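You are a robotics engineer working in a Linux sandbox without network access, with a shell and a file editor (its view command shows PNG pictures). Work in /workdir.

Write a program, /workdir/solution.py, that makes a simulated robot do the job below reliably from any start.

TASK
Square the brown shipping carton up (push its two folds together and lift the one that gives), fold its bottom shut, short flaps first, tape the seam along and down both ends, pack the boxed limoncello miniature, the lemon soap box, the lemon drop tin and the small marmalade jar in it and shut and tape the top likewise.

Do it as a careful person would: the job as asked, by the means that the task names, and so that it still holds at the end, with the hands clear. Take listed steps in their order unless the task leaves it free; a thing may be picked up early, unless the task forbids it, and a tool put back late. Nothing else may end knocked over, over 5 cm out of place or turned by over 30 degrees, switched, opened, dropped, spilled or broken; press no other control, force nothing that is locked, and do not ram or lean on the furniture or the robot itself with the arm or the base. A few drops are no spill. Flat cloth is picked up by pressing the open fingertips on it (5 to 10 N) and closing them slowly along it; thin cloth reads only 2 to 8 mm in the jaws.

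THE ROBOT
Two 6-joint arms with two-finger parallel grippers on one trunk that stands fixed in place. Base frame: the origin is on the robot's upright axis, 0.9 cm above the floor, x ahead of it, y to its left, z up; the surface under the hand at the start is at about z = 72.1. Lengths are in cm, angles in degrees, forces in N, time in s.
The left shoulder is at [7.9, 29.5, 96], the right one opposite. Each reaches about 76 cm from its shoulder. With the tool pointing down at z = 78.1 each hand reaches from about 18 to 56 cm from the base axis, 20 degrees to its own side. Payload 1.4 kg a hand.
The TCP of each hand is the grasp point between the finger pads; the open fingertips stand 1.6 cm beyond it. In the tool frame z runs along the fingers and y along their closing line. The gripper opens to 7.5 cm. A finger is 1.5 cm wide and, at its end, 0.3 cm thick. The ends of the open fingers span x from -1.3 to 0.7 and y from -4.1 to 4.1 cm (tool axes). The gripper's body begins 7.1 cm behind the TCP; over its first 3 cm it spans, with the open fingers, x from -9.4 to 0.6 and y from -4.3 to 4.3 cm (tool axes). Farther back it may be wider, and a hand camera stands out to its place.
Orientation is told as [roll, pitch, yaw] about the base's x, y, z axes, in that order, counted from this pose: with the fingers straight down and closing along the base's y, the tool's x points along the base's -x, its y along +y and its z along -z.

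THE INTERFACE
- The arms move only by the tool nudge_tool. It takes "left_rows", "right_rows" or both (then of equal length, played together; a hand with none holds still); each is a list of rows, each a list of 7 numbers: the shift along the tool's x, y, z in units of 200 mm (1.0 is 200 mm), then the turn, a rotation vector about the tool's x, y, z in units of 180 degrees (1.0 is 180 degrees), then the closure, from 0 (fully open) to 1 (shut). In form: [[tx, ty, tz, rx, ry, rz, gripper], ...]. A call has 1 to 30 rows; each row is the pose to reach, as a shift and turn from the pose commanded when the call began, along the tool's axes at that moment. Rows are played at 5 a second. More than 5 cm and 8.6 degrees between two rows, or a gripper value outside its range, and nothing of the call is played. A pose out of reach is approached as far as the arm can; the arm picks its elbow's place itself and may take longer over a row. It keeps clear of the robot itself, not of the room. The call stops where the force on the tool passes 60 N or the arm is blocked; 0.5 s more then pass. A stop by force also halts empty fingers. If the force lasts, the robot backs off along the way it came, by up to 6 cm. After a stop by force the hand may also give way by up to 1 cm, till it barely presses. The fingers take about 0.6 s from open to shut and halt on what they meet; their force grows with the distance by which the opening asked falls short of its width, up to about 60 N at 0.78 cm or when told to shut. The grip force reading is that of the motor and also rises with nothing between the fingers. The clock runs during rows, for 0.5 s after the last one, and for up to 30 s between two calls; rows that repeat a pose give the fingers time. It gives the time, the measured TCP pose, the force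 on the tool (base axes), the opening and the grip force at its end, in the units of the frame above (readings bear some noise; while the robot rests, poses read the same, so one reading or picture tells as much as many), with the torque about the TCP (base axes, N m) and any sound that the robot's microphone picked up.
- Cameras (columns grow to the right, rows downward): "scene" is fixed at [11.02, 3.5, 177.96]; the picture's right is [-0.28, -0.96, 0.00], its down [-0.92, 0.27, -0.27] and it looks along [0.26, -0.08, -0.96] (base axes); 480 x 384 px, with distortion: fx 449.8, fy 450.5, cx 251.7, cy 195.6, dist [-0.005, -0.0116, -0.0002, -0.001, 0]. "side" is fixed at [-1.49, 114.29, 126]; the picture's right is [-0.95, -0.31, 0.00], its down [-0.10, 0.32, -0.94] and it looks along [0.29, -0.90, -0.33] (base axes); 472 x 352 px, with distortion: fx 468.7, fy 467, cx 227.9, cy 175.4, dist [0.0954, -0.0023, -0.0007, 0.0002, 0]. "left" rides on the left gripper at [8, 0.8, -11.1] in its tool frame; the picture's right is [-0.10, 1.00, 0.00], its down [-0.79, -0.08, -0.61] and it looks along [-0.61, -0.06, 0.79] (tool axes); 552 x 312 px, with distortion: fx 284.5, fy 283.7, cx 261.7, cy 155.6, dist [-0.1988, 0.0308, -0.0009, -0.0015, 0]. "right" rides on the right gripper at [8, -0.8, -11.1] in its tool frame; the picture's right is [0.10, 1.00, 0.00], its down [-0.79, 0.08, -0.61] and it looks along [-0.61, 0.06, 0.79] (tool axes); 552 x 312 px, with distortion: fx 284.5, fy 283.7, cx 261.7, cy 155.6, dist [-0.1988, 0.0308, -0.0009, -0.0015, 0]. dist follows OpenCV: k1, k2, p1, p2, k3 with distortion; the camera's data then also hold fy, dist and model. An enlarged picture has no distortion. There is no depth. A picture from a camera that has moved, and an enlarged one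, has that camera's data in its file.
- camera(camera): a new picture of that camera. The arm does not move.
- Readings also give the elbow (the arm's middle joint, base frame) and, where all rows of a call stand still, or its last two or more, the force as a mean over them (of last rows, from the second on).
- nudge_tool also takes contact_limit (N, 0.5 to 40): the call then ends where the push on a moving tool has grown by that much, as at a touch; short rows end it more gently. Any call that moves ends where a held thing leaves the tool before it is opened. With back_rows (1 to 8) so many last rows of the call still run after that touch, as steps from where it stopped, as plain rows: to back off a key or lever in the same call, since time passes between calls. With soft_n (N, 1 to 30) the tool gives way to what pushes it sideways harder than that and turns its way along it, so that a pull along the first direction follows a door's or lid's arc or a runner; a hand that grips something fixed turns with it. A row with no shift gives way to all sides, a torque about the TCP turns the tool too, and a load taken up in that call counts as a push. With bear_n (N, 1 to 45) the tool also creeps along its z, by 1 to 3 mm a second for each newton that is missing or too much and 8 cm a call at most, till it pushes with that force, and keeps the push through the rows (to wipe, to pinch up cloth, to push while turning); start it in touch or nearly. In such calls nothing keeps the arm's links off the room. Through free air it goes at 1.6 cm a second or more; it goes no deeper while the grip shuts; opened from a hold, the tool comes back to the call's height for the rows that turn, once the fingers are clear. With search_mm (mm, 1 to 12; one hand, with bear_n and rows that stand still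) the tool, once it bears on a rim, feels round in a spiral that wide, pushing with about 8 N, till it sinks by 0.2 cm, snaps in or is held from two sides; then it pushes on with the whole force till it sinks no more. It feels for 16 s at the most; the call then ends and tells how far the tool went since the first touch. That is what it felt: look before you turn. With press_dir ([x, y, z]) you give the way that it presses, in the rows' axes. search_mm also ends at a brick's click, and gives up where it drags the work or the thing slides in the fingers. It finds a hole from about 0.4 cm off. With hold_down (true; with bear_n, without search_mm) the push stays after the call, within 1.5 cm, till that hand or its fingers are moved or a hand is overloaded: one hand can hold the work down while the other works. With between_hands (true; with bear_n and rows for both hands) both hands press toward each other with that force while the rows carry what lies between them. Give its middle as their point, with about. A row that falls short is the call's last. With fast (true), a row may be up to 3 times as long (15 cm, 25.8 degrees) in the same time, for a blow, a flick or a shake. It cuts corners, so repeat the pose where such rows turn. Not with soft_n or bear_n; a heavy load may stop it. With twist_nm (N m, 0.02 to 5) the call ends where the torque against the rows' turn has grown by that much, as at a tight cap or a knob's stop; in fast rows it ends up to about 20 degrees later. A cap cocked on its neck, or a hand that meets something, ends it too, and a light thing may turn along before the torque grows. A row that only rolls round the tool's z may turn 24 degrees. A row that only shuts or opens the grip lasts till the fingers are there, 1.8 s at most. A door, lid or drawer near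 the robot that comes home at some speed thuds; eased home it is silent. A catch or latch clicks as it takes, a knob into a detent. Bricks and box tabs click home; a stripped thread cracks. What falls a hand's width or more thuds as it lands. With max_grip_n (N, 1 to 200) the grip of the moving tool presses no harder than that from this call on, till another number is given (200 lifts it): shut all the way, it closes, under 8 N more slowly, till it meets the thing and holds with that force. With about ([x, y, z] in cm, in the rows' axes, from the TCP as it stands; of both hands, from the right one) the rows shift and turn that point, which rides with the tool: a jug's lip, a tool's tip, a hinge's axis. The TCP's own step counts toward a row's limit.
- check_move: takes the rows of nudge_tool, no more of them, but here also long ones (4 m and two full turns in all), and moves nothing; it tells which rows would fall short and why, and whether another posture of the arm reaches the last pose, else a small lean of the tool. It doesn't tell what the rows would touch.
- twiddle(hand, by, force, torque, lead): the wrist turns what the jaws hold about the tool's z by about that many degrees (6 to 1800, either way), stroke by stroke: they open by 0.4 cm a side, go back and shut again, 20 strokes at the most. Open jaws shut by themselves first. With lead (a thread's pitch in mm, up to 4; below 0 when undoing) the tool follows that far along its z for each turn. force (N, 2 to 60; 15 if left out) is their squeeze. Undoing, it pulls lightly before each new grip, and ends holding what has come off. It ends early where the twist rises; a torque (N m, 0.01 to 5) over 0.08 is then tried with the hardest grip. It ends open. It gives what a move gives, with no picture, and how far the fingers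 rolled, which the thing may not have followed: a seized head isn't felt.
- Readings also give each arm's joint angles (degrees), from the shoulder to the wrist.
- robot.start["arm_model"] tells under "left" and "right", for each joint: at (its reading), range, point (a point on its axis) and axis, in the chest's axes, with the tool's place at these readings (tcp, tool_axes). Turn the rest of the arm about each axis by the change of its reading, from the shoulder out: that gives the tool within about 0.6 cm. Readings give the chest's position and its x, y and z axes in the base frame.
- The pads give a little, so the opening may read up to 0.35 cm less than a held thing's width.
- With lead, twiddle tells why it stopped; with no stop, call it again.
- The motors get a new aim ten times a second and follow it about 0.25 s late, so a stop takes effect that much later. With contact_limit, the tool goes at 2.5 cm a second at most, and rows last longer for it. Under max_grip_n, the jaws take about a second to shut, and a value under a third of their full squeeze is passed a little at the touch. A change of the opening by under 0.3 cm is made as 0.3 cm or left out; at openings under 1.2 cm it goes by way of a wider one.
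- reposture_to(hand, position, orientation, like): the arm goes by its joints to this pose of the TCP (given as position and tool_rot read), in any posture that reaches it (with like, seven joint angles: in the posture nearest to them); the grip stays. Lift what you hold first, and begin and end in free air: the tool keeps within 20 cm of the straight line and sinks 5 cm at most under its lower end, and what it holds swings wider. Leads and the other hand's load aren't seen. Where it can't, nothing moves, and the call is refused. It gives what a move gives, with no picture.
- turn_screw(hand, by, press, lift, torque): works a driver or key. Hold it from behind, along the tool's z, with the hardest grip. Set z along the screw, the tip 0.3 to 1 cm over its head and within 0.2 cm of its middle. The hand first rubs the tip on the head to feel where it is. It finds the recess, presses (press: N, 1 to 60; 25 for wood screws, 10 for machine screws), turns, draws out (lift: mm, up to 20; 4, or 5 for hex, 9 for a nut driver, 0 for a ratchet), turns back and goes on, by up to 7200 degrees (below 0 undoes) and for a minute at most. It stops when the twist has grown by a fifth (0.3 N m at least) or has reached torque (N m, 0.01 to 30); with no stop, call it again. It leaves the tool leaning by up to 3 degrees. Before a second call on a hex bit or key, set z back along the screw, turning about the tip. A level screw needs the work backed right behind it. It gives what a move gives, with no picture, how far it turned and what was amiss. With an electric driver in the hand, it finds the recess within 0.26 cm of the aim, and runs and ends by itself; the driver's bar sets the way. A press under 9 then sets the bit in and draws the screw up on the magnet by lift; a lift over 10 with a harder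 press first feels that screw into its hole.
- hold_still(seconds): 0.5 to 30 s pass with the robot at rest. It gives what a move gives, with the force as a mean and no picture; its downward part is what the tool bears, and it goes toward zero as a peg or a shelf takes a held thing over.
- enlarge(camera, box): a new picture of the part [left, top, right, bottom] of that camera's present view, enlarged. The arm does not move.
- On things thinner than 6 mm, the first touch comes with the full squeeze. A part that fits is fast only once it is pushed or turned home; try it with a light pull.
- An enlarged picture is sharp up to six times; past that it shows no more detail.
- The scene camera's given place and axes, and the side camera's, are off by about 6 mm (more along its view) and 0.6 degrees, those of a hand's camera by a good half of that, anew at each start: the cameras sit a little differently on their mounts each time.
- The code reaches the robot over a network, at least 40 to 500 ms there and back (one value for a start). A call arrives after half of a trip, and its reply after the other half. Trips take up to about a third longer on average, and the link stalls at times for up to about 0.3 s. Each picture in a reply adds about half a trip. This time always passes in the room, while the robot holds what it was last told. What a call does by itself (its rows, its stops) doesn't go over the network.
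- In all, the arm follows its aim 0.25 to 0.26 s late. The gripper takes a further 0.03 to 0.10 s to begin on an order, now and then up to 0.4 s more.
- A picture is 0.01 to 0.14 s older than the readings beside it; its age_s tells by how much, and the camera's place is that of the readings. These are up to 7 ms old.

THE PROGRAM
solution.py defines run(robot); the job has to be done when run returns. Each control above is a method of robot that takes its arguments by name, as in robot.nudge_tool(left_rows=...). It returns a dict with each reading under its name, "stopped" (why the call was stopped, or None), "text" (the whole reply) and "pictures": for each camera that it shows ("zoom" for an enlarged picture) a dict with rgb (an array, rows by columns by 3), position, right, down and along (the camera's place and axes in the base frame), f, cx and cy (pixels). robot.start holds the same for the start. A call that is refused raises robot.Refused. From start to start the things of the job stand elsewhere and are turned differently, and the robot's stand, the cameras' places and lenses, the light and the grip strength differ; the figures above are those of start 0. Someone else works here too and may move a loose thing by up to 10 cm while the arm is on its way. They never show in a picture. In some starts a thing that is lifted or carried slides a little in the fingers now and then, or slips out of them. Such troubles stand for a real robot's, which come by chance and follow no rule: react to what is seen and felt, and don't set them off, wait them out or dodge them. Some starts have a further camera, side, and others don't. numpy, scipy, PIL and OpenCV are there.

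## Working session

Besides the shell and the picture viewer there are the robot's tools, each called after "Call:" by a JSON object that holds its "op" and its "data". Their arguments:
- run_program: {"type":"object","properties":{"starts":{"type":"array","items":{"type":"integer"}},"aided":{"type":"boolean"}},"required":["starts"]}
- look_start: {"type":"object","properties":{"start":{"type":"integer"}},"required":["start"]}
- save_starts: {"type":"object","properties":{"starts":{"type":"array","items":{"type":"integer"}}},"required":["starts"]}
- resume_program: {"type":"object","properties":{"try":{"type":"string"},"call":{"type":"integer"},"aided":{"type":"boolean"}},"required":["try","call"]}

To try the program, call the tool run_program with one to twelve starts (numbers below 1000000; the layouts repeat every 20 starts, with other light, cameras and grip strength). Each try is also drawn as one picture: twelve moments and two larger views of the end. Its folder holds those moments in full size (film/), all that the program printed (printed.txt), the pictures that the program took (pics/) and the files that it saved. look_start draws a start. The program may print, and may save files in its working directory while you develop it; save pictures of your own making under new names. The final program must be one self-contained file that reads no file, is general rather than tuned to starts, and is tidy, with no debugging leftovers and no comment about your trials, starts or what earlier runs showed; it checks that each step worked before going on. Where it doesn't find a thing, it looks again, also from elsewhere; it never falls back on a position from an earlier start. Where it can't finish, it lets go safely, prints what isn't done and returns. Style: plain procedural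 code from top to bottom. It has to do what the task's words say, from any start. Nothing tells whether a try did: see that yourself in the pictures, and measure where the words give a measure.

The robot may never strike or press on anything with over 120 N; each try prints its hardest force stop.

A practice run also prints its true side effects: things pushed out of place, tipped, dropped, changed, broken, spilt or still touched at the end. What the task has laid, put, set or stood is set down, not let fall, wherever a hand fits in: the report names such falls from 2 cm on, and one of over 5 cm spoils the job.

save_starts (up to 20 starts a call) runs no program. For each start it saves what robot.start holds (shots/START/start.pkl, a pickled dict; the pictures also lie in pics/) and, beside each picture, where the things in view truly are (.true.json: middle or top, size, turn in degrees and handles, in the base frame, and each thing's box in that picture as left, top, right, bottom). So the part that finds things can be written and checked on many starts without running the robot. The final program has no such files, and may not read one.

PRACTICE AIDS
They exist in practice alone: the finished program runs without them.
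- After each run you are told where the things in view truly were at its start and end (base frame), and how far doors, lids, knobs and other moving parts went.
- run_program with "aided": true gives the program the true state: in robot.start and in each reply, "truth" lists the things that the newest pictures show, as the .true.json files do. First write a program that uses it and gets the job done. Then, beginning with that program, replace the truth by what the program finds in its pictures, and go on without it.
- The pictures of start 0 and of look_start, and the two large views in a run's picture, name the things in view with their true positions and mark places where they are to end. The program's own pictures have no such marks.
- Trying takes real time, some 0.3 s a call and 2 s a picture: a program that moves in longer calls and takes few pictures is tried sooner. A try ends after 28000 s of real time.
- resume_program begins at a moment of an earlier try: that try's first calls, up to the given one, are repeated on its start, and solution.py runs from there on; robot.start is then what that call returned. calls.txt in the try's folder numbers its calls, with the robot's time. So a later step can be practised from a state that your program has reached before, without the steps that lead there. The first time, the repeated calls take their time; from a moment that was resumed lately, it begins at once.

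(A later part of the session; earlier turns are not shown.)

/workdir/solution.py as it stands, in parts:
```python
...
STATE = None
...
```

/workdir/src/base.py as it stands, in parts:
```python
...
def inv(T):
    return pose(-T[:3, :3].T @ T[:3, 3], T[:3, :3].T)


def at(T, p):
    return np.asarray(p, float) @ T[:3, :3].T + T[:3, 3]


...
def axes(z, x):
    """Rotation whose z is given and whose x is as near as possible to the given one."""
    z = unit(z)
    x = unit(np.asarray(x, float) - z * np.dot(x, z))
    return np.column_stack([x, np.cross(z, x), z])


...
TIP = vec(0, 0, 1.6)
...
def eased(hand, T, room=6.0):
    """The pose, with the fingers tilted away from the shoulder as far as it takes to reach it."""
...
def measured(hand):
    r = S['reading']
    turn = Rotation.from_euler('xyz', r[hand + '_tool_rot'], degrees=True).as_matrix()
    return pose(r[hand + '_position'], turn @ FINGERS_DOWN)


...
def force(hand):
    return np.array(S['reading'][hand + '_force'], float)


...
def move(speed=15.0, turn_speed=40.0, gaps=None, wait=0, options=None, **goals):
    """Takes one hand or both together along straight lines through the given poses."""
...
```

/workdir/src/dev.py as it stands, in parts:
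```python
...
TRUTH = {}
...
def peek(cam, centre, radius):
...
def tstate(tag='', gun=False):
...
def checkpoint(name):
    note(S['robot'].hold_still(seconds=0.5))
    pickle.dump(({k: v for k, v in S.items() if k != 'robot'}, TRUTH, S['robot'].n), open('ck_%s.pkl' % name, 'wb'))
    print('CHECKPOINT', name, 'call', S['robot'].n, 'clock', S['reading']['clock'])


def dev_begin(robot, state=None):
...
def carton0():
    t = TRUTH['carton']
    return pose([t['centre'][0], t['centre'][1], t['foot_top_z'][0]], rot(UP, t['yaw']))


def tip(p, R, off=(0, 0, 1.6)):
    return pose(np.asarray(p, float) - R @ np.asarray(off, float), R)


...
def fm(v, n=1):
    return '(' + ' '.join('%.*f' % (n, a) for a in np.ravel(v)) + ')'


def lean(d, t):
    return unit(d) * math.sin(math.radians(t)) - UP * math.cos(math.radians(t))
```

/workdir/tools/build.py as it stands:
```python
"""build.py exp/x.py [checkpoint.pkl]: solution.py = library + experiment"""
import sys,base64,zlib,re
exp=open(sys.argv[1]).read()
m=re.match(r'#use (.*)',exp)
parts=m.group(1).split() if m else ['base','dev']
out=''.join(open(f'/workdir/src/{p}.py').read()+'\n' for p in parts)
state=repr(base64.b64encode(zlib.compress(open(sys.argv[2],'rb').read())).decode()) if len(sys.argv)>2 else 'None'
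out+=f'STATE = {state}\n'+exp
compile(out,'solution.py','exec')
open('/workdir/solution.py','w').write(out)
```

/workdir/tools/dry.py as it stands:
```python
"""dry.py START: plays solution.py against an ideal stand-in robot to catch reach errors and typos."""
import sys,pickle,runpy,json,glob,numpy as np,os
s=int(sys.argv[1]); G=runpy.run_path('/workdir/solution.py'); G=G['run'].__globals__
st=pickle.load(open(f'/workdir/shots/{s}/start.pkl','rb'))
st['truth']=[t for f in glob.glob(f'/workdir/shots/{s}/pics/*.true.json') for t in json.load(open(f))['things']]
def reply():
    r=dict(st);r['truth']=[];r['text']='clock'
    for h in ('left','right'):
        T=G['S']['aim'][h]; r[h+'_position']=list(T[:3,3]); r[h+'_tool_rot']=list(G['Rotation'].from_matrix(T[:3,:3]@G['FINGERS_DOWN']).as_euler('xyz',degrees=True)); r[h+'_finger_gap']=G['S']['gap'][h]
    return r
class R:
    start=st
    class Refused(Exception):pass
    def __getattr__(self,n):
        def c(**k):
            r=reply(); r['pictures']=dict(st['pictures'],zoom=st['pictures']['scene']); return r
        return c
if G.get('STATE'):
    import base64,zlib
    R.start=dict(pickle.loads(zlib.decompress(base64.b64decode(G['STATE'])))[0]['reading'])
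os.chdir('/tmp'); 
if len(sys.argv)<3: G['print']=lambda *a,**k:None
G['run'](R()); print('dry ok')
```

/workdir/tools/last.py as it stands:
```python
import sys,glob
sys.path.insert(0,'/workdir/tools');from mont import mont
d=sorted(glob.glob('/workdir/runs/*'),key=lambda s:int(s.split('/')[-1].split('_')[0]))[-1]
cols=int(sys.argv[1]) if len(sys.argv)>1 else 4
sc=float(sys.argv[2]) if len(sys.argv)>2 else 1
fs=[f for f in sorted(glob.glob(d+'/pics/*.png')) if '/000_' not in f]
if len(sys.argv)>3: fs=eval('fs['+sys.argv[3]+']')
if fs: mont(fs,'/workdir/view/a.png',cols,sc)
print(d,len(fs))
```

Call:
{"op": "run_program", "data": {"starts": [15], "aided": true}}

```text
start 15: the program ran to its end; ended at 45 s after 22 calls; force stops 0; side effects: order carton front bottom is still touched; picture: runs/012_start15/film.png
truly, at the start (base frame, cm): brown shipping carton middle [49.6, -11.7, 72.2], turned -96.0 degrees; boxed limoncello miniature middle [62.2, 21.3, 74.7], turned 172.0 degrees; brown shipping carton inside top [45.1, -11.2, 79.9], turned -96.0 degrees; lemon soap box middle [63.9, 29.9, 74.3], turned 172.0 degrees; lemon drop tin middle [64.5, 9.8, 74.2], turned 169.0 degrees; small marmalade jar middle [55.7, 11.5, 74.8], turned 169.0 degrees; brown shipping carton front bottom flap middle [40.7, -10.8, 72.2], turned to 0.0 degrees (shut 90.0, open 0.0); brown shipping carton back bottom flap middle [39.2, -25.7, 73.1], turned to 0.0 degrees (shut 90.0, open 0.0); brown shipping carton left bottom flap middle [41.5, -7.3, 72.8], turned to 0.0 degrees (shut 90.0, open 0.0); brown shipping carton back wall middle [48.0, -26.6, 73.1], turned to 178.0 degrees (shut 90.0, open 0.0); brown shipping carton left wall middle [49.9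, -8.2, 72.8], turned to 2.0 degrees (shut 90.0, open 0.0); terracotta tile middle [45.8, 64.3, 72.5], turned -88.0 degrees; brown shipping carton front top flap middle [58.4, -12.6, 72.2], turned to 0.0 degrees (shut 90.0, open 0.0); brown shipping carton left top flap middle [58.4, -9.1, 72.8], turned to 0.0 degrees (shut 90.0, open 0.0); brown shipping carton back top flap middle [56.9, -27.5, 73.1], turned to 0.0 degrees (shut 90.0, open 0.0); folded blue t-shirt middle [65.2, 64.1, 77.2], turned -87.0 degrees
truly, at the end (base frame, cm): brown shipping carton middle [52.9, -12.1, 72.2], turned -98.0 degrees; boxed limoncello miniature middle [62.2, 21.3, 74.7], turned 172.0 degrees; brown shipping carton inside top [48.5, -11.5, 79.9], turned -98.0 degrees; lemon soap box middle [63.9, 29.9, 74.3], turned 172.0 degrees; lemon drop tin middle [64.5, 9.8, 74.2], turned 169.0 degrees; small marmalade jar middle [55.7, 11.5, 74.8], turned 169.0 degrees; brown shipping carton left bottom flap middle [45.2, -5.8, 77.2], turned to 0.3 degrees (shut 90.0, open 0.0); brown shipping carton front bottom flap middle [44.1, -10.9, 72.2], turned to -0.0 degrees (shut 90.0, open 0.0); brown shipping carton left wall middle [53.6, -6.9, 77.2], turned to 38.6 degrees (shut 90.0, open 0.0); brown shipping carton right bottom flap middle [42.2, -27.8, 76.9], turned to -0.0 degrees (shut 90.0, open 0.0); brown shipping carton right wall middle [50.6, -29.0, 76.9], turned to 38.6 degrees (shut 90.0, open 0.0); brown shipping carton back bottom flap middle [42.5, -22.5, 81.9], turned to 0.0 degrees (shut 90.0, open 0.0); brown shipping carton back wall middle [51.3, -23.7, 81.9], turned to 141.4 degrees (shut 90.0, open 0.0); brown shipping carton right top flap middle [59.0, -30.1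, 76.9], turned to -0.0 degrees (shut 90.0, open 0.0); brown shipping carton left top flap middle [62.0, -8.1, 77.2], turned to 0.0 degrees (shut 90.0, open 0.0); brown shipping carton front top flap middle [61.7, -13.3, 72.2], turned to 0.0 degrees (shut 90.0, open 0.0)
truly, parts that move: brown shipping carton front bottom flap turns from 90 (shut) to 0 (open) degrees: 0 at the start, 0 to 2.4 on the way, -0 at the end; brown shipping carton back bottom flap turns from 90 (shut) to 0 (open) degrees: 0 at the start, 0 to 0 on the way, 0 at the end; brown shipping carton left bottom flap turns from 90 (shut) to 0 (open) degrees: 0 at the start, 0 to 0.3 on the way, 0.3 at the end; brown shipping carton back wall turns from 90 (shut) to 0 (open) degrees: 178 at the start, 88.4 to 178 on the way, 141.4 at the end; brown shipping carton left wall turns from 90 (shut) to 0 (open) degrees: 2 at the start, 2 to 91.6 on the way, 38.6 at the end; brown shipping carton front top flap turns from 90 (shut) to 0 (open) degrees: 0 at the start, 0 to 0 on the way, 0 at the end; brown shipping carton left top flap turns from 90 (shut) to 0 (open) degrees: 0 at the start, 0 to 0 on the way, 0 at the end; brown shipping carton back top flap turns from 90 (shut) to 0 (open) degrees: 0 at the start, 0 to 0 on the way, 0 at the end
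(-2.0 -14.4 1.7)(-10 9 18) (28.2 -1.8 -0.0)(-2 1 4)
(-2.1 -11.6 2.4)(-1 3 1)
[5]  truth: carton (50.8 -12.2 72.2) yaw -100 tilt 0; lew=2
(-0.9 -10.3 2.2)(-1 2 6)
[7]  truth: carton (52.1 -13.6 72.2) yaw -101 tilt 0; lew=2
(-1.1 -10.2 2.2)(-2 2 4) (26.7 -1.5 0.0)(1 -5 1)
[9]  truth: carton (52.3 -13.2 72.2) yaw -100 tilt 0; lew=2
10 (-1.4 -10.1 2.2)(-2 2 5) (26.1 -1.1 1.5)(0 -4 -1)
[10]  truth: carton (52.6 -12.7 72.2) yaw -100 tilt 0; lew=7.6
20 (-1.5 -10.0 2.2)(-2 2 6) (25.6 -1.0 4.0)(1 -4 -2)
[11]  truth: carton (52.7 -12.5 73.0) yaw -99 tilt 4; lew=14.3
30 (-1.5 -10.0 2.2)(-2 2 5) (24.8 -0.9 6.4)(2 -5 -2)
[12]  truth: carton (52.7 -12.4 73.0) yaw -99 tilt 4; lew=24
45 (-1.5 -10.0 2.2)(-2 3 5) (22.3 -0.7 9.6)(1 -3 -0)
[14]  truth: carton (52.8 -12.3 72.3) yaw -99 tilt 2; frb=1.8; lew=41.5
60 (-1.6 -10.0 2.2)(-3 3 6) (19.0 -0.6 12.3)(2 -4 1)
[15]  truth: carton (52.8 -12.2 72.4) yaw -98 tilt 2; frb=2; lew=57.9
75 (-1.6 -10.0 2.2)(-0 1 5) (14.7 -1.0 13.4)(2 -3 -0)
[17]  truth: carton (52.9 -12.1 72.4) yaw -98 tilt 2; frb=2.3; lew=75.1; riw=75.1
90 (-1.6 -10.0 2.2)(-1 2 5) (10.8 -1.5 13.8)(1 -2 -0)
[18]  truth: carton (52.9 -12.1 72.4) yaw -98 tilt 2; frb=2.4; lew=91.6; riw=91.6
CHECKPOINT sq call 20 clock 40.3
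[22]  truth: carton (52.9 -12.1 72.2) yaw -98 tilt 0; lew=38.6; riw=38.6
```

```bash
cd /workdir; python3 tools/last.py 3
```

```text
/workdir/runs/012_start15 6
```

View /workdir/view/a.png

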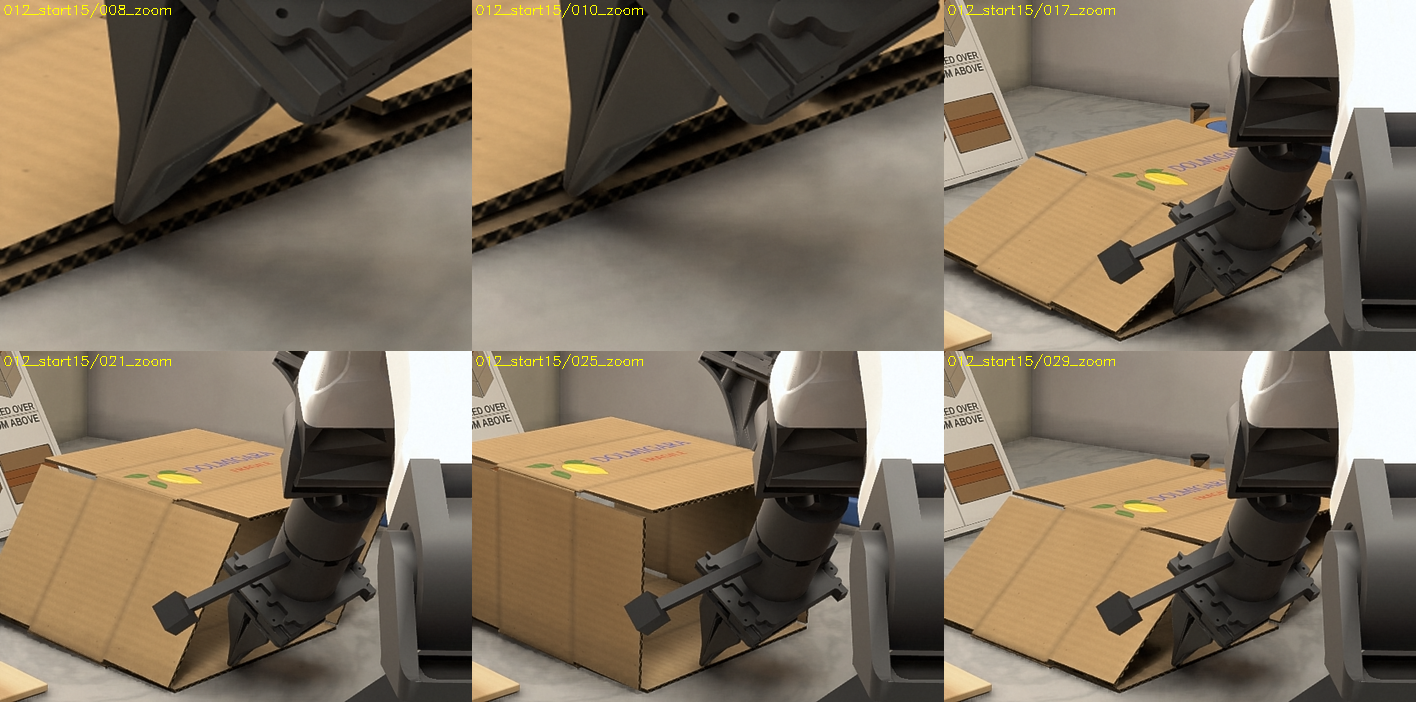

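```bash
cd /workdir; cat > exp/e5.py <<'E'
def run(robot):
    robot=dev_begin(robot,STATE)
    C=carton0(); C[2,3]=72.0; e,f=C[:3,0],C[:3,1]
    RR=axes(lean(-e+0.4*f,30),-f)
    Rr=lambda x,z: eased('right',tip(at(C,[x,-1,z]),RR))
    w=lambda h: fm(at(inv(C)@measured(h),TIP))+fm(force(h),0)
    lew=lambda: TRUTH['carton left wall']['now']
    arc=lambda a,r=13.5: Rr(11+r*math.cos(math.radians(a))+0.3*math.sin(math.radians(a)),0.3+r*math.sin(math.radians(a))-0.3*math.cos(math.radians(a)))
    a0=90
    for a,hold in ((90,10),(110,0),(125,0),(140,0),(140,10),(150,0),(160,0)):
        move(right=[arc(b) for b in np.linspace(a0,a,8)],speed=8,wait=2); x=lew(); F=w('right')
        if hold: robot.hold_still(seconds=hold)
        a0=max(25,a-75)
        move(right=[arc(b) for b in np.linspace(a,a0,8)],speed=10,wait=2); y=lew()
        robot.hold_still(seconds=5); print(a,hold,'bent',x,F,'back',y,'5s',lew())
        if y>86: break
    peek('side',at(C,[0,0,8]),22); tstate()
    checkpoint('sq2')
E
python3 tools/build.py exp/e5.py runs/012*/ck_sq.pkl; python3 tools/dry.py 15 2>&1 | tail -1
```

```text
dry ok
```

Call:
{"op": "resume_program", "data": {"try": "012_start15", "call": 20, "aided": true}}

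```text
start 15: the program ran to its end; ended at 166 s after 25 calls; force stops 0; side effects: none; picture: runs/013_start15/film.png
truly, at the start (base frame, cm): brown shipping carton middle [49.6, -11.7, 72.2], turned -96.0 degrees; boxed limoncello miniature middle [62.2, 21.3, 74.7], turned 172.0 degrees; brown shipping carton inside top [45.1, -11.2, 79.9], turned -96.0 degrees; lemon soap box middle [63.9, 29.9, 74.3], turned 172.0 degrees; lemon drop tin middle [64.5, 9.8, 74.2], turned 169.0 degrees; small marmalade jar middle [55.7, 11.5, 74.8], turned 169.0 degrees; brown shipping carton front bottom flap middle [40.7, -10.8, 72.2], turned to 0.0 degrees (shut 90.0, open 0.0); brown shipping carton back bottom flap middle [39.2, -25.7, 73.1], turned to 0.0 degrees (shut 90.0, open 0.0); brown shipping carton left bottom flap middle [41.5, -7.3, 72.8], turned to 0.0 degrees (shut 90.0, open 0.0); brown shipping carton back wall middle [48.0, -26.6, 73.1], turned to 178.0 degrees (shut 90.0, open 0.0); brown shipping carton left wall middle [49.9, -8.2, 72.8], turned to 2.0 degrees (shut 90.0, open 0.0); terracotta tile middle [45.8, 64.3, 72.5], turned -88.0 degrees; brown shipping carton front top flap middle [58.4, -12.6, 72.2], turned to 0.0 degrees (shut 90.0, open 0.0); brown shipping carton left top flap middle [58.4, -9.1, 72.8], turned to 0.0 degrees (shut 90.0, open 0.0); brown shipping carton back top flap middle [56.9, -27.5, 73.1], turned to 0.0 degrees (shut 90.0, open 0.0); folded blue t-shirt middle [65.2, 64.1, 77.2], turned -87.0 degrees
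truly, at the end (base frame, cm): brown shipping carton middle [55.1, -5.9, 72.2], turned -102.0 degrees; boxed limoncello miniature middle [62.2, 21.4, 74.7], turned 172.0 degrees; brown shipping carton inside top [50.8, -5.0, 79.9], turned -102.0 degrees; lemon soap box middle [63.9, 30.0, 74.3], turned 172.0 degrees; lemon drop tin middle [64.5, 9.9, 74.2], turned 169.0 degrees; small marmalade jar middle [55.7, 11.6, 74.8], turned 169.0 degrees; brown shipping carton front bottom flap middle [46.4, -4.1, 72.2], turned to 0.3 degrees (shut 90.0, open 0.0); brown shipping carton left bottom flap middle [47.7, -0.2, 75.1], turned to 0.3 degrees (shut 90.0, open 0.0); brown shipping carton back wall middle [52.2, -19.7, 77.7], turned to 160.2 degrees (shut 90.0, open 0.0); brown shipping carton right wall middle [51.3, -23.7, 74.7], turned to 19.8 degrees (shut 90.0, open 0.0); brown shipping carton back bottom flap middle [43.5, -17.9, 77.7], turned to 0.0 degrees (shut 90.0, open 0.0); brown shipping carton right bottom flap middle [43.0, -21.9, 74.7], turned to -0.0 degrees (shut 90.0, open 0.0); brown shipping carton back top flap middle [60.9, -21.6, 77.7], turned to 0.0 degrees (shut 90.0, open 0.0); brown shipping carton right top flap middle [59.6, -25.4, 74.7], turned to -0.0 degrees (shut 90.0, open 0.0); brown shipping carton left wall middle [56.0, -2.0, 75.1], turned to 19.8 degrees (shut 90.0, open 0.0); brown shipping carton front top flap middle [63.8, -7.8, 72.2], turned to 0.0 degrees (shut 90.0, open 0.0)
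truly, parts that move: brown shipping carton front bottom flap turns from 90 (shut) to 0 (open) degrees: 0 at the start, 0 to 2.4 on the way, 0.3 at the end; brown shipping carton back bottom flap turns from 90 (shut) to 0 (open) degrees: 0 at the start, 0 to 0 on the way, 0 at the end; brown shipping carton left bottom flap turns from 90 (shut) to 0 (open) degrees: 0 at the start, 0 to 0.3 on the way, 0.3 at the end; brown shipping carton back wall turns from 90 (shut) to 0 (open) degrees: 178 at the start, 88.4 to 178 on the way, 160.2 at the end; brown shipping carton left wall turns from 90 (shut) to 0 (open) degrees: 2 at the start, 2 to 91.6 on the way, 19.8 at the end; brown shipping carton front top flap turns from 90 (shut) to 0 (open) degrees: 0 at the start, 0 to 0 on the way, 0 at the end; brown shipping carton left top flap turns from 90 (shut) to 0 (open) degrees: 0 at the start, -0.5 to 0 on the way, -0.5 at the end; brown shipping carton back top flap turns from 90 (shut) to 0 (open) degrees: 0 at the start, 0 to 0 on the way, 0 at the end
90 10 bent 82.7 (11.6 -0.9 13.6)(-3 -0 -0) back 39.0 5s 39.0
110 0 bent 38.8 (6.7 -1.0 13.4)(-0 -1 -0) back 38.8 5s 38.8
125 0 bent 38.8 (3.8 -1.1 11.7)(-1 0 -0) back 38.8 5s 38.8
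140 0 bent 36.3 (0.9 -1.1 9.6)(-1 -0 1) back 36.3 5s 36.3
140 10 bent 36.1 (0.8 -1.1 9.6)(-0 0 0) back 36.1 5s 36.1
150 0 bent 27.4 (-0.1 -1.0 7.6)(-0 -0 -0) back 27.4 5s 27.4
160 0 bent 19.0 (-1.3 -0.8 5.6)(-2 -2 1) back 19.8 5s 19.8
[44]  truth: carton (55.1 -5.9 72.2) yaw -102 tilt 0; lew=19.8; riw=19.8
CHECKPOINT sq2 call 45 clock 165.5
```

```bash
cd /workdir; python3 tools/last.py 3; ls runs; head -3 runs/013*/calls.txt;  tail -2 runs/013*/calls.txt
```

```text
/workdir/runs/013_start15 1
002_start5
003_start1
004_start2
005_start3
006_start19
007_start5
008_start2
009_start3
010_start3
011_start4
012_start15
013_start15
1 5.0 s nudge_tool
2 7.5 s nudge_tool
3 9.4 s nudge_tool
44 163.9 s enlarge
45 165.5 s hold_still
```

View /workdir/view/a.png

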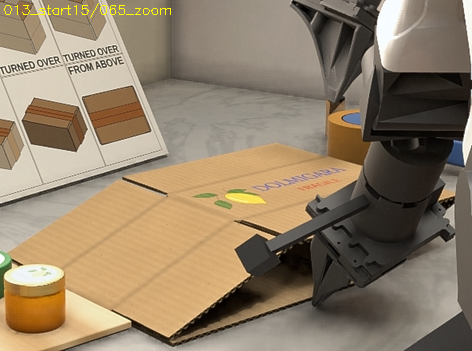

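```bash
cd /workdir; cat > exp/e5.py <<'E'
def run(robot):
    robot=dev_begin(robot,STATE)
    C=carton0(); C[2,3]=72.0; e,f=C[:3,0],C[:3,1]
    RR=axes(lean(-e+0.4*f,30),-f)
    Rr=lambda x,z: eased('right',tip(at(C,[x,-1,z]),RR))
    w=lambda h: fm(at(inv(C)@measured(h),TIP))+fm(force(h),0)
    lew=lambda: TRUTH['carton left wall']['now']
    arc=lambda a,r=12: Rr(11+r*math.cos(math.radians(a))+0.3*math.sin(math.radians(a)),0.3+r*math.sin(math.radians(a))-0.3*math.cos(math.radians(a)))
    for a in (100,115,130,145):
        move(right=[arc(a-7),arc(a)],speed=6,wait=2); print(a,lew(),w('right'))
    peek('side',at(C,[0,0,8]),22); tstate()
    for a in (130,115,100,85,70,55):
        move(right=[arc(a+7),arc(a)],speed=6,wait=2); print(a,lew(),w('right'))
    peek('side',at(C,[0,0,8]),22); tstate()
    checkpoint('sq2')
E
python3 tools/build.py exp/e5.py runs/012*/ck_sq.pkl; python3 tools/dry.py 15 2>&1 | tail -1
```

```text
dry ok
```

Call:
{"op": "resume_program", "data": {"try": "012_start15", "call": 20, "aided": true}}

```text
start 15: the program ran to its end; ended at 65 s after 13 calls; force stops 0; side effects: none; picture: runs/014_start15/film.png
truly, at the start (base frame, cm): brown shipping carton middle [49.6, -11.7, 72.2], turned -96.0 degrees; boxed limoncello miniature middle [62.2, 21.3, 74.7], turned 172.0 degrees; brown shipping carton inside top [45.1, -11.2, 79.9], turned -96.0 degrees; lemon soap box middle [63.9, 29.9, 74.3], turned 172.0 degrees; lemon drop tin middle [64.5, 9.8, 74.2], turned 169.0 degrees; small marmalade jar middle [55.7, 11.5, 74.8], turned 169.0 degrees; brown shipping carton front bottom flap middle [40.7, -10.8, 72.2], turned to 0.0 degrees (shut 90.0, open 0.0); brown shipping carton back bottom flap middle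 [39.2, -25.7, 73.1], turned to 0.0 degrees (shut 90.0, open 0.0); brown shipping carton left bottom flap middle [41.5, -7.3, 72.8], turned to 0.0 degrees (shut 90.0, open 0.0); brown shipping carton back wall middle [48.0, -26.6, 73.1], turned to 178.0 degrees (shut 90.0, open 0.0); brown shipping carton left wall middle [49.9, -8.2, 72.8], turned to 2.0 degrees (shut 90.0, open 0.0); terracotta tile middle [45.8, 64.3, 72.5], turned -88.0 degrees; brown shipping carton front top flap middle [58.4, -12.6, 72.2], turned to 0.0 degrees (shut 90.0, open 0.0); brown shipping carton left top flap middle [58.4, -9.1, 72.8], turned to 0.0 degrees (shut 90.0, open 0.0); brown shipping carton back top flap middle [56.9, -27.5, 73.1], turned to 0.0 degrees (shut 90.0, open 0.0); folded blue t-shirt middle [65.2, 64.1, 77.2], turned -87.0 degrees
truly, at the end (base frame, cm): brown shipping carton middle [57.6, -6.8, 72.2], turned -103.0 degrees; boxed limoncello miniature middle [62.2, 21.3, 74.7], turned 172.0 degrees; lemon soap box middle [63.9, 29.9, 74.3], turned 172.0 degrees; lemon drop tin middle [64.5, 9.8, 74.2], turned 169.0 degrees; small marmalade jar middle [55.7, 11.5, 74.8], turned 169.0 degrees; brown shipping carton front bottom flap middle [49.0, -4.9, 72.2], turned to 0.0 degrees (shut 90.0, open 0.0); brown shipping carton right wall middle [54.3, -22.0, 78.4], turned to 54.1 degrees (shut 90.0, open 0.0); brown shipping carton right bottom flap middle [46.0, -20.1, 78.3], turned to 0.0 degrees (shut 90.0, open 0.0); brown shipping carton left bottom flap middle [50.8, 1.6, 78.5], turned to 1.5 degrees (shut 90.0, open 0.0); brown shipping carton back bottom flap middle [47.1, -13.4, 84.7], turned to 0.0 degrees (shut 90.0, open 0.0); brown shipping carton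 right top flap middle [62.6, -23.8, 78.3], turned to -0.0 degrees (shut 90.0, open 0.0); brown shipping carton back wall middle [55.7, -15.4, 84.7], turned to 125.9 degrees (shut 90.0, open 0.0); brown shipping carton back top flap middle [64.4, -17.3, 84.7], turned to 0.0 degrees (shut 90.0, open 0.0); brown shipping carton left wall middle [59.1, -0.2, 78.6], turned to 54.1 degrees (shut 90.0, open 0.0); blue tape gun middle [56.7, -51.5, 74.9], turned -7.0 degrees; brown shipping carton front top flap middle [66.3, -8.7, 72.2], turned to 0.0 degrees (shut 90.0, open 0.0)
truly, parts that move: brown shipping carton front bottom flap turns from 90 (shut) to 0 (open) degrees: 0 at the start, 0 to 2.4 on the way, 0 at the end; brown shipping carton back bottom flap turns from 90 (shut) to 0 (open) degrees: 0 at the start, 0 to 0 on the way, 0 at the end; brown shipping carton left bottom flap turns from 90 (shut) to 0 (open) degrees: 0 at the start, 0 to 3.2 on the way, 1.5 at the end; brown shipping carton back wall turns from 90 (shut) to 0 (open) degrees: 178 at the start, 69.2 to 178 on the way, 125.9 at the end; brown shipping carton left wall turns from 90 (shut) to 0 (open) degrees: 2 at the start, 2 to 110.8 on the way, 54.1 at the end; brown shipping carton front top flap turns from 90 (shut) to 0 (open) degrees: 0 at the start, 0 to 0 on the way, 0 at the end; brown shipping carton left top flap turns from 90 (shut) to 0 (open) degrees: 0 at the start, 0 to 1.3 on the way, 1.3 at the end; brown shipping carton back top flap turns from 90 (shut) to 0 (open) degrees: 0 at the start, 0 to 0 on the way, 0 at the end
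100 87.7 (9.9 -0.5 12.2)(-2 -1 1)
115 83.0 (6.6 -0.7 11.6)(-1 -2 -0)
130 94.4 (4.4 -0.7 9.9)(-3 -2 1)
145 110.8 (2.4 -0.7 7.7)(-1 -2 1)
[25]  truth: carton (57.5 -7.1 72.2) yaw -103 tilt 0; riw=110.8; leb=2; lew=110.8
130 96.2 (3.9 -0.9 9.2)(2 -1 0)
115 75.6 (6.3 -1.0 10.8)(2 -0 -0)
100 71.2 (9.3 -1.0 11.6)(1 -0 -0)
85 60.5 (12.3 -1.0 11.9)(-1 1 -0)
70 54.1 (15.3 -0.8 11.8)(0 0 1)
55 54.1 (18.1 -1.0 10.1)(1 0 1)
[32]  truth: carton (57.6 -6.8 72.2) yaw -103 tilt 0; riw=54.1; leb=1.5; lew=54.1
CHECKPOINT sq2 call 33 clock 64.8
```

```bash
cd /workdir; python3 tools/last.py 3
```

```text
/workdir/runs/014_start15 2
```

View /workdir/view/a.png

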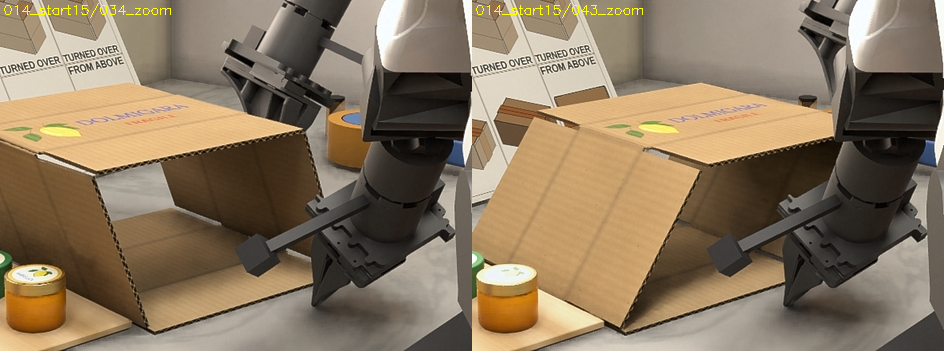

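```bash
cd /workdir; ls; ls src tools exp runs; cat src/base.py
```

```text
exp
pics
runs
shots
solution.py
src
start0
tools
view
exp:
e1.py
e2.py
e3.py
e4.py
e5.py

runs:
002_start5
003_start1
004_start2
005_start3
006_start19
007_start5
008_start2
009_start3
010_start3
011_start4
012_start15
013_start15
014_start15

src:
base.py
dev.py

tools:
build.py
dry.py
last.py
lay.pkl
maps.py
mont.py
stiff.py
import math

import cv2
import numpy as np
from scipy import ndimage, optimize
from scipy.spatial.transform import Rotation

HANDS = ('left', 'right')
SIDE = {'left': 1.0, 'right': -1.0}
UP = np.array([0.0, 0.0, 1.0])
FINGERS_DOWN = np.diag([-1.0, 1.0, -1.0])
FULL_GAP = 7.5
S = {}


class Failed(Exception):
    """A step could not be done."""


# ---------------------------------------------------------------- poses

def vec(*a):
    return np.array(a, float)


def unit(v):
    v = np.asarray(v, float)
    return v / (np.linalg.norm(v) + 1e-12)


def rot(axis, degrees):
    return cv2.Rodrigues(unit(axis) * math.radians(degrees))[0]


def rotvec(R):
    return np.degrees(Rotation.from_matrix(R).as_rotvec())


def from_rotvec(v):
    return cv2.Rodrigues(np.radians(np.asarray(v, float)))[0]


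def pose(p=(0, 0, 0), R=None):
    T = np.eye(4)
    T[:3, 3] = p
    if R is not None:
        T[:3, :3] = R
    return T


def inv(T):
    return pose(-T[:3, :3].T @ T[:3, 3], T[:3, :3].T)


def at(T, p):
    return np.asarray(p, float) @ T[:3, :3].T + T[:3, 3]


def shifted(T, d):
    return pose(T[:3, 3] + d, T[:3, :3])


def turned(T, point, axis, degrees):
    R = rot(axis, degrees)
    return pose(point + R @ (T[:3, 3] - point), R @ T[:3, :3])


def axes(z, x):
    """Rotation whose z is given and whose x is as near as possible to the given one."""
    z = unit(z)
    x = unit(np.asarray(x, float) - z * np.dot(x, z))
    return np.column_stack([x, np.cross(z, x), z])


def down(yaw=0.0):
    return rot(UP, yaw) @ FINGERS_DOWN


def heading(v):
    return math.degrees(math.atan2(v[1], v[0]))


def toward(degrees):
    return vec(math.cos(math.radians(degrees)), math.sin(math.radians(degrees)), 0)


def wrap(a, period=360.0):
    return (a + period / 2) % period - period / 2


def between(A, B, t):
    return pose(A[:3, 3] * (1 - t) + B[:3, 3] * t, A[:3, :3] @ from_rotvec(t * rotvec(A[:3, :3].T @ B[:3, :3])))


def apart(A, B):
    return np.linalg.norm(A[:3, 3] - B[:3, 3]), np.linalg.norm(rotvec(A[:3, :3].T @ B[:3, :3]))


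# ---------------------------------------------------------------- the arms

JOINT_RANGE = np.array([[-148, 173], [-88, 118], [2, 175], [-88, 88], [2, 178], [-118, 118]], float)
UPPER_ARM, FOREARM, ELBOW_OFFSET, WRIST_LINK = 26.4, 25.22, 13.76, 7.4
JOINT_STIFFNESS = vec(80, 80, 80, 10, 10, 10)
TIP = vec(0, 0, 1.6)
WRIST_IN_TOOL = vec(-4.4, 0, -16.63)


def solve_arm(hand, T):
    """Joint angles, the least room to a joint's end (degrees) and points of the arm, for one tool pose or many."""
    side = SIDE[hand]
    foot = vec(6, 30 * side, 96)
    x, y, z = T[..., :3, 0], T[..., :3, 1], T[..., :3, 2]
    wrist = T[..., :3, 3] + T[..., :3, :3] @ WRIST_IN_TOOL
    azimuth = np.arctan2(wrist[..., 1] - foot[1], wrist[..., 0] - foot[0])
    out = np.stack([np.cos(azimuth), np.sin(azimuth), 0 * azimuth], -1)
    across = np.stack([-out[..., 1], out[..., 0], out[..., 2]], -1)

    def way(angle):
        return out * np.sin(angle)[..., None] + UP * np.cos(angle)[..., None]

    lean = np.arcsin(np.clip((z * across).sum(-1), -1, 1))
    pitch = np.arctan2((z * out).sum(-1), z[..., 2]) % (2 * math.pi)
    shoulder = foot + 2 * out
    bend = wrist - WRIST_LINK * way(pitch)
    r, h = ((bend - shoulder) * out).sum(-1), bend[..., 2] - foot[2]
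    span = np.hypot(r, h)
    knee = np.arccos(np.clip((span ** 2 - UPPER_ARM ** 2 - FOREARM ** 2) / (2 * UPPER_ARM * FOREARM), -1, 1))
    lift = np.arctan2(r, h) - np.arctan2(FOREARM * np.sin(knee), UPPER_ARM + FOREARM * np.cos(knee))
    back = way(pitch + math.pi / 2)
    roll = np.arctan2((back * y).sum(-1), (back * x).sum(-1))
    knee = knee + math.radians(ELBOW_OFFSET)
    q = np.degrees(np.stack([-side * azimuth, lift, knee, pitch - lift - knee, math.pi / 2 + side * lean, side * roll], -1))
    room = np.minimum(np.minimum(q - JOINT_RANGE[:, 0], JOINT_RANGE[:, 1] - q).min(-1), 6 * (UPPER_ARM + FOREARM - span))
    elbow = shoulder + UPPER_ARM * way(lift)
    crook = elbow + 6 * way(lift + knee - math.pi / 2) + 3 * way(lift + knee)
    return q, room, np.stack([shoulder, elbow, crook, bend, bend - 5.5 * back, wrist - 6 * back, wrist], -2)


ARM_CHAIN = np.array([(1 - t) * np.eye(7)[a] + t * np.eye(7)[b] for a, b, ts in (
    (0, 1, (0.4, 0.6, 0.8, 1)), (2, 3, (0, 0.2, 0.4, 0.6, 0.8, 1)), (4, 5, (0.3, 1)), (5, 6, (1,))) for t in ts])
ARM_RADII = vec(3.8, 3.8, 4, 4.8, 4.2, 3.6, 3.4, 3.4, 3.6, 4.2, 3, 3.7, 3.5)
PLATE = (pose((4, 0, 82.2)), vec(12, 42, 3.3))


def hand_balls(hand, opening):
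    """Balls (tool frame, with radius) that cover the hand; the first FINGER_BALLS are the fingertips."""
    outline = [(-0.1, 1.3, 0.25), (0.1, 0, 0.35), (-1.3, 0, 0.35), (0, -1.8, 0.6), (-2.7, -1.8, 0.6), (-0.3, -3.8, 0.9),
               (-2.3, -3.8, 0.9), (-4.6, -3.8, 0.9), (-0.5, -6, 1.2), (-3, -6, 1.2), (-5.6, -6, 1.2), (-8.2, -6.2, 1.2)]
    balls = [(x, s * (opening / 2 + 0.8 * r), z, r) for x, z, r in outline for s in (1, -1)]
    balls += [(x, y, -7.8, 1.2) for x in (-0.5, -4.4, -8.3) for y in (-3.4, 0, 3.4)]
    balls += [(-4.4, 0, -10.5, 3.1), (-4.4, 0, -13.5, 3.1), (-8, 0, -9.8, 1.6)]
    balls += [(x, 0.8 * SIDE[hand], -12.4, r) for x, r in ((1, 0.9), (3.5, 0.9), (6, 0.9), (9, 2.0))]
    return np.array(balls)


FINGER_BALLS = 6


def arm_balls(hand, T, opening, held=None):
    """Room to the joints' ends, and middles and radii of balls that cover hand, load and arm."""
    _, room, points = solve_arm(hand, T)
    local = hand_balls(hand, opening)
    if held is not None:
        local = np.vstack([local, held])
    middles = local[:, :3] @ np.swapaxes(T[..., :3, :3], -1, -2) + T[..., None, :3, 3]
    return room, np.concatenate([middles, ARM_CHAIN @ points], -2), np.r_[local[:, 3], ARM_RADII]


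def box_distance(points, box):
    d = np.abs((points - box[0][:3, 3]) @ box[0][:3, :3]) - box[1]
    return np.linalg.norm(np.maximum(d, 0), axis=-1) + np.minimum(d.max(-1), 0)


def tool_pose(hand, q):
    """The tool pose at these joint angles."""
    side = SIDE[hand]
    out = toward(-side * q[0])
    across = vec(-out[1], out[0], 0)
    ways = [out * math.sin(a) + UP * math.cos(a) for a in np.radians([q[1], q[1] + q[2] - ELBOW_OFFSET, sum(q[1:4])])]
    wrist = vec(6, 30 * side, 96) + 2 * out + UPPER_ARM * ways[0] + FOREARM * ways[1] + WRIST_LINK * ways[2]
    lean = math.radians(side * (q[4] - 90))
    R = axes(ways[2] * math.cos(lean) + across * math.sin(lean), np.cross(across, ways[2])) @ rot(UP, -side * q[5])
    return pose(wrist - R @ WRIST_IN_TOOL, R)


def eased(hand, T, room=6.0):
    """The pose, with the fingers tilted away from the shoulder as far as it takes to reach it."""
    out = unit((T[:3, 3] - vec(6, 30 * SIDE[hand], 0)) * vec(1, 1, 0))
    for tilt in range(0, 91, 2):
        other = turned(T, T[:3, 3], np.cross(out, UP), tilt)
        if solve_arm(hand, other)[1] >= room:
            return other
    return T


def jacobian(hand, q, point):
    """How a point of the tool moves (m) and the tool turns (rad) for a radian of each joint."""
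    T = tool_pose(hand, q)
    others = [tool_pose(hand, q + d) for d in np.eye(6) * math.degrees(1e-3)]
    return np.array([np.r_[(at(o, point) - at(T, point)) / 100, np.radians(rotvec(o[:3, :3] @ T[:3, :3].T))]
                     for o in others]).T / 1e-3


def pressing(hand, T, *pushes):
    """The aim under which the soft arm, held at T, exerts these (force, point of the tool) pairs."""
    q = solve_arm(hand, T)[0]
    torque = sum(jacobian(hand, q, point)[:3].T @ push for push, point in pushes)
    q = np.clip(q + np.degrees(torque / JOINT_STIFFNESS), JOINT_RANGE[:, 0] + 2, JOINT_RANGE[:, 1] - 2)
    q[2] = max(q[2], ELBOW_OFFSET + 14)
    return tool_pose(hand, q)


def note(reply):
    """Keeps the readings of a reply."""
    if 'left_position' in reply:
        S['reading'] = reply
    return reply


def measured(hand):
    r = S['reading']
    turn = Rotation.from_euler('xyz', r[hand + '_tool_rot'], degrees=True).as_matrix()
    return pose(r[hand + '_position'], turn @ FINGERS_DOWN)


def gap(hand):
    return S['reading'][hand + '_finger_gap']


def force(hand):
    return np.array(S['reading'][hand + '_force'], float)


def play(paths, gaps=None, **options):
    """Plays tool poses (base frame, five a second); gives the reason if the robot stopped early."""
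    count = max(len(p) for p in paths.values())
    gaps = gaps or {}
    for hand, path in paths.items():
        for T in path:
            room, middles, radii = arm_balls(hand, T, S['gap'][hand])
            if room < 1 or (box_distance(middles, PLATE) - radii).min() < 1.8:
                raise Failed('the %s hand cannot reach %s %s room %.1f plate %.1f' % (hand, np.round(T[:3, 3]), np.round(solve_arm(hand, T)[0]), room, (box_distance(middles, PLATE) - radii).min()))
    for first in range(0, count, 30):
        rows = {}
        for hand, path in paths.items():
            start = inv(S['aim'][hand])
            wanted = np.broadcast_to(gaps.get(hand, S['gap'][hand]), count)
            rows[hand + '_rows'] = []
            for i in range(first, min(first + 30, count)):
                T = path[min(i, len(path) - 1)]
                step = start @ T
                rows[hand + '_rows'].append([float(v) for v in (*step[:3, 3] / 20, *rotvec(step[:3, :3]) / 180,
                                                                np.clip(1 - wanted[i] / FULL_GAP, 0, 1))])
            S['aim'][hand], S['gap'][hand] = T, float(wanted[i])
        reply = note(S['robot'].nudge_tool(**rows, **options))
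        if 'out of reach' in reply['text']:
            raise Failed('a hand fell short')
        if reply['stopped']:
            for hand in paths:
                S['aim'][hand] = measured(hand)
            return reply['stopped']
    return None


def move(speed=15.0, turn_speed=40.0, gaps=None, wait=0, options=None, **goals):
    """Takes one hand or both together along straight lines through the given poses."""
    goals = {hand: g if isinstance(g, list) else [g] for hand, g in goals.items()}
    paths = {hand: [] for hand in goals}
    last = {hand: S['aim'][hand] for hand in goals}
    for k in range(max(len(g) for g in goals.values())):
        ends = {hand: g[min(k, len(g) - 1)] for hand, g in goals.items()}
        lengths = [apart(last[hand], ends[hand]) for hand in goals]
        n = max(1, *(math.ceil(max(d * 5 / speed, a * 5 / turn_speed) - 1e-6) for d, a in lengths))
        for hand in goals:
            paths[hand] += [between(last[hand], ends[hand], (i + 1) / n) for i in range(n)]
        last = ends
    for hand in goals:
        paths[hand] += [last[hand]] * wait
    return play(paths, gaps, **(options or {}))


def grip(wait=3, options=None, **gaps):
    return play({hand: [S['aim'][hand]] * wait for hand in gaps}, gaps, **(options or {}))


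def begin(robot):
    S.clear()
    S['robot'] = robot
    note(robot.start)
    S['aim'] = {hand: measured(hand) for hand in HANDS}
    S['gap'] = {hand: FULL_GAP for hand in HANDS}
```

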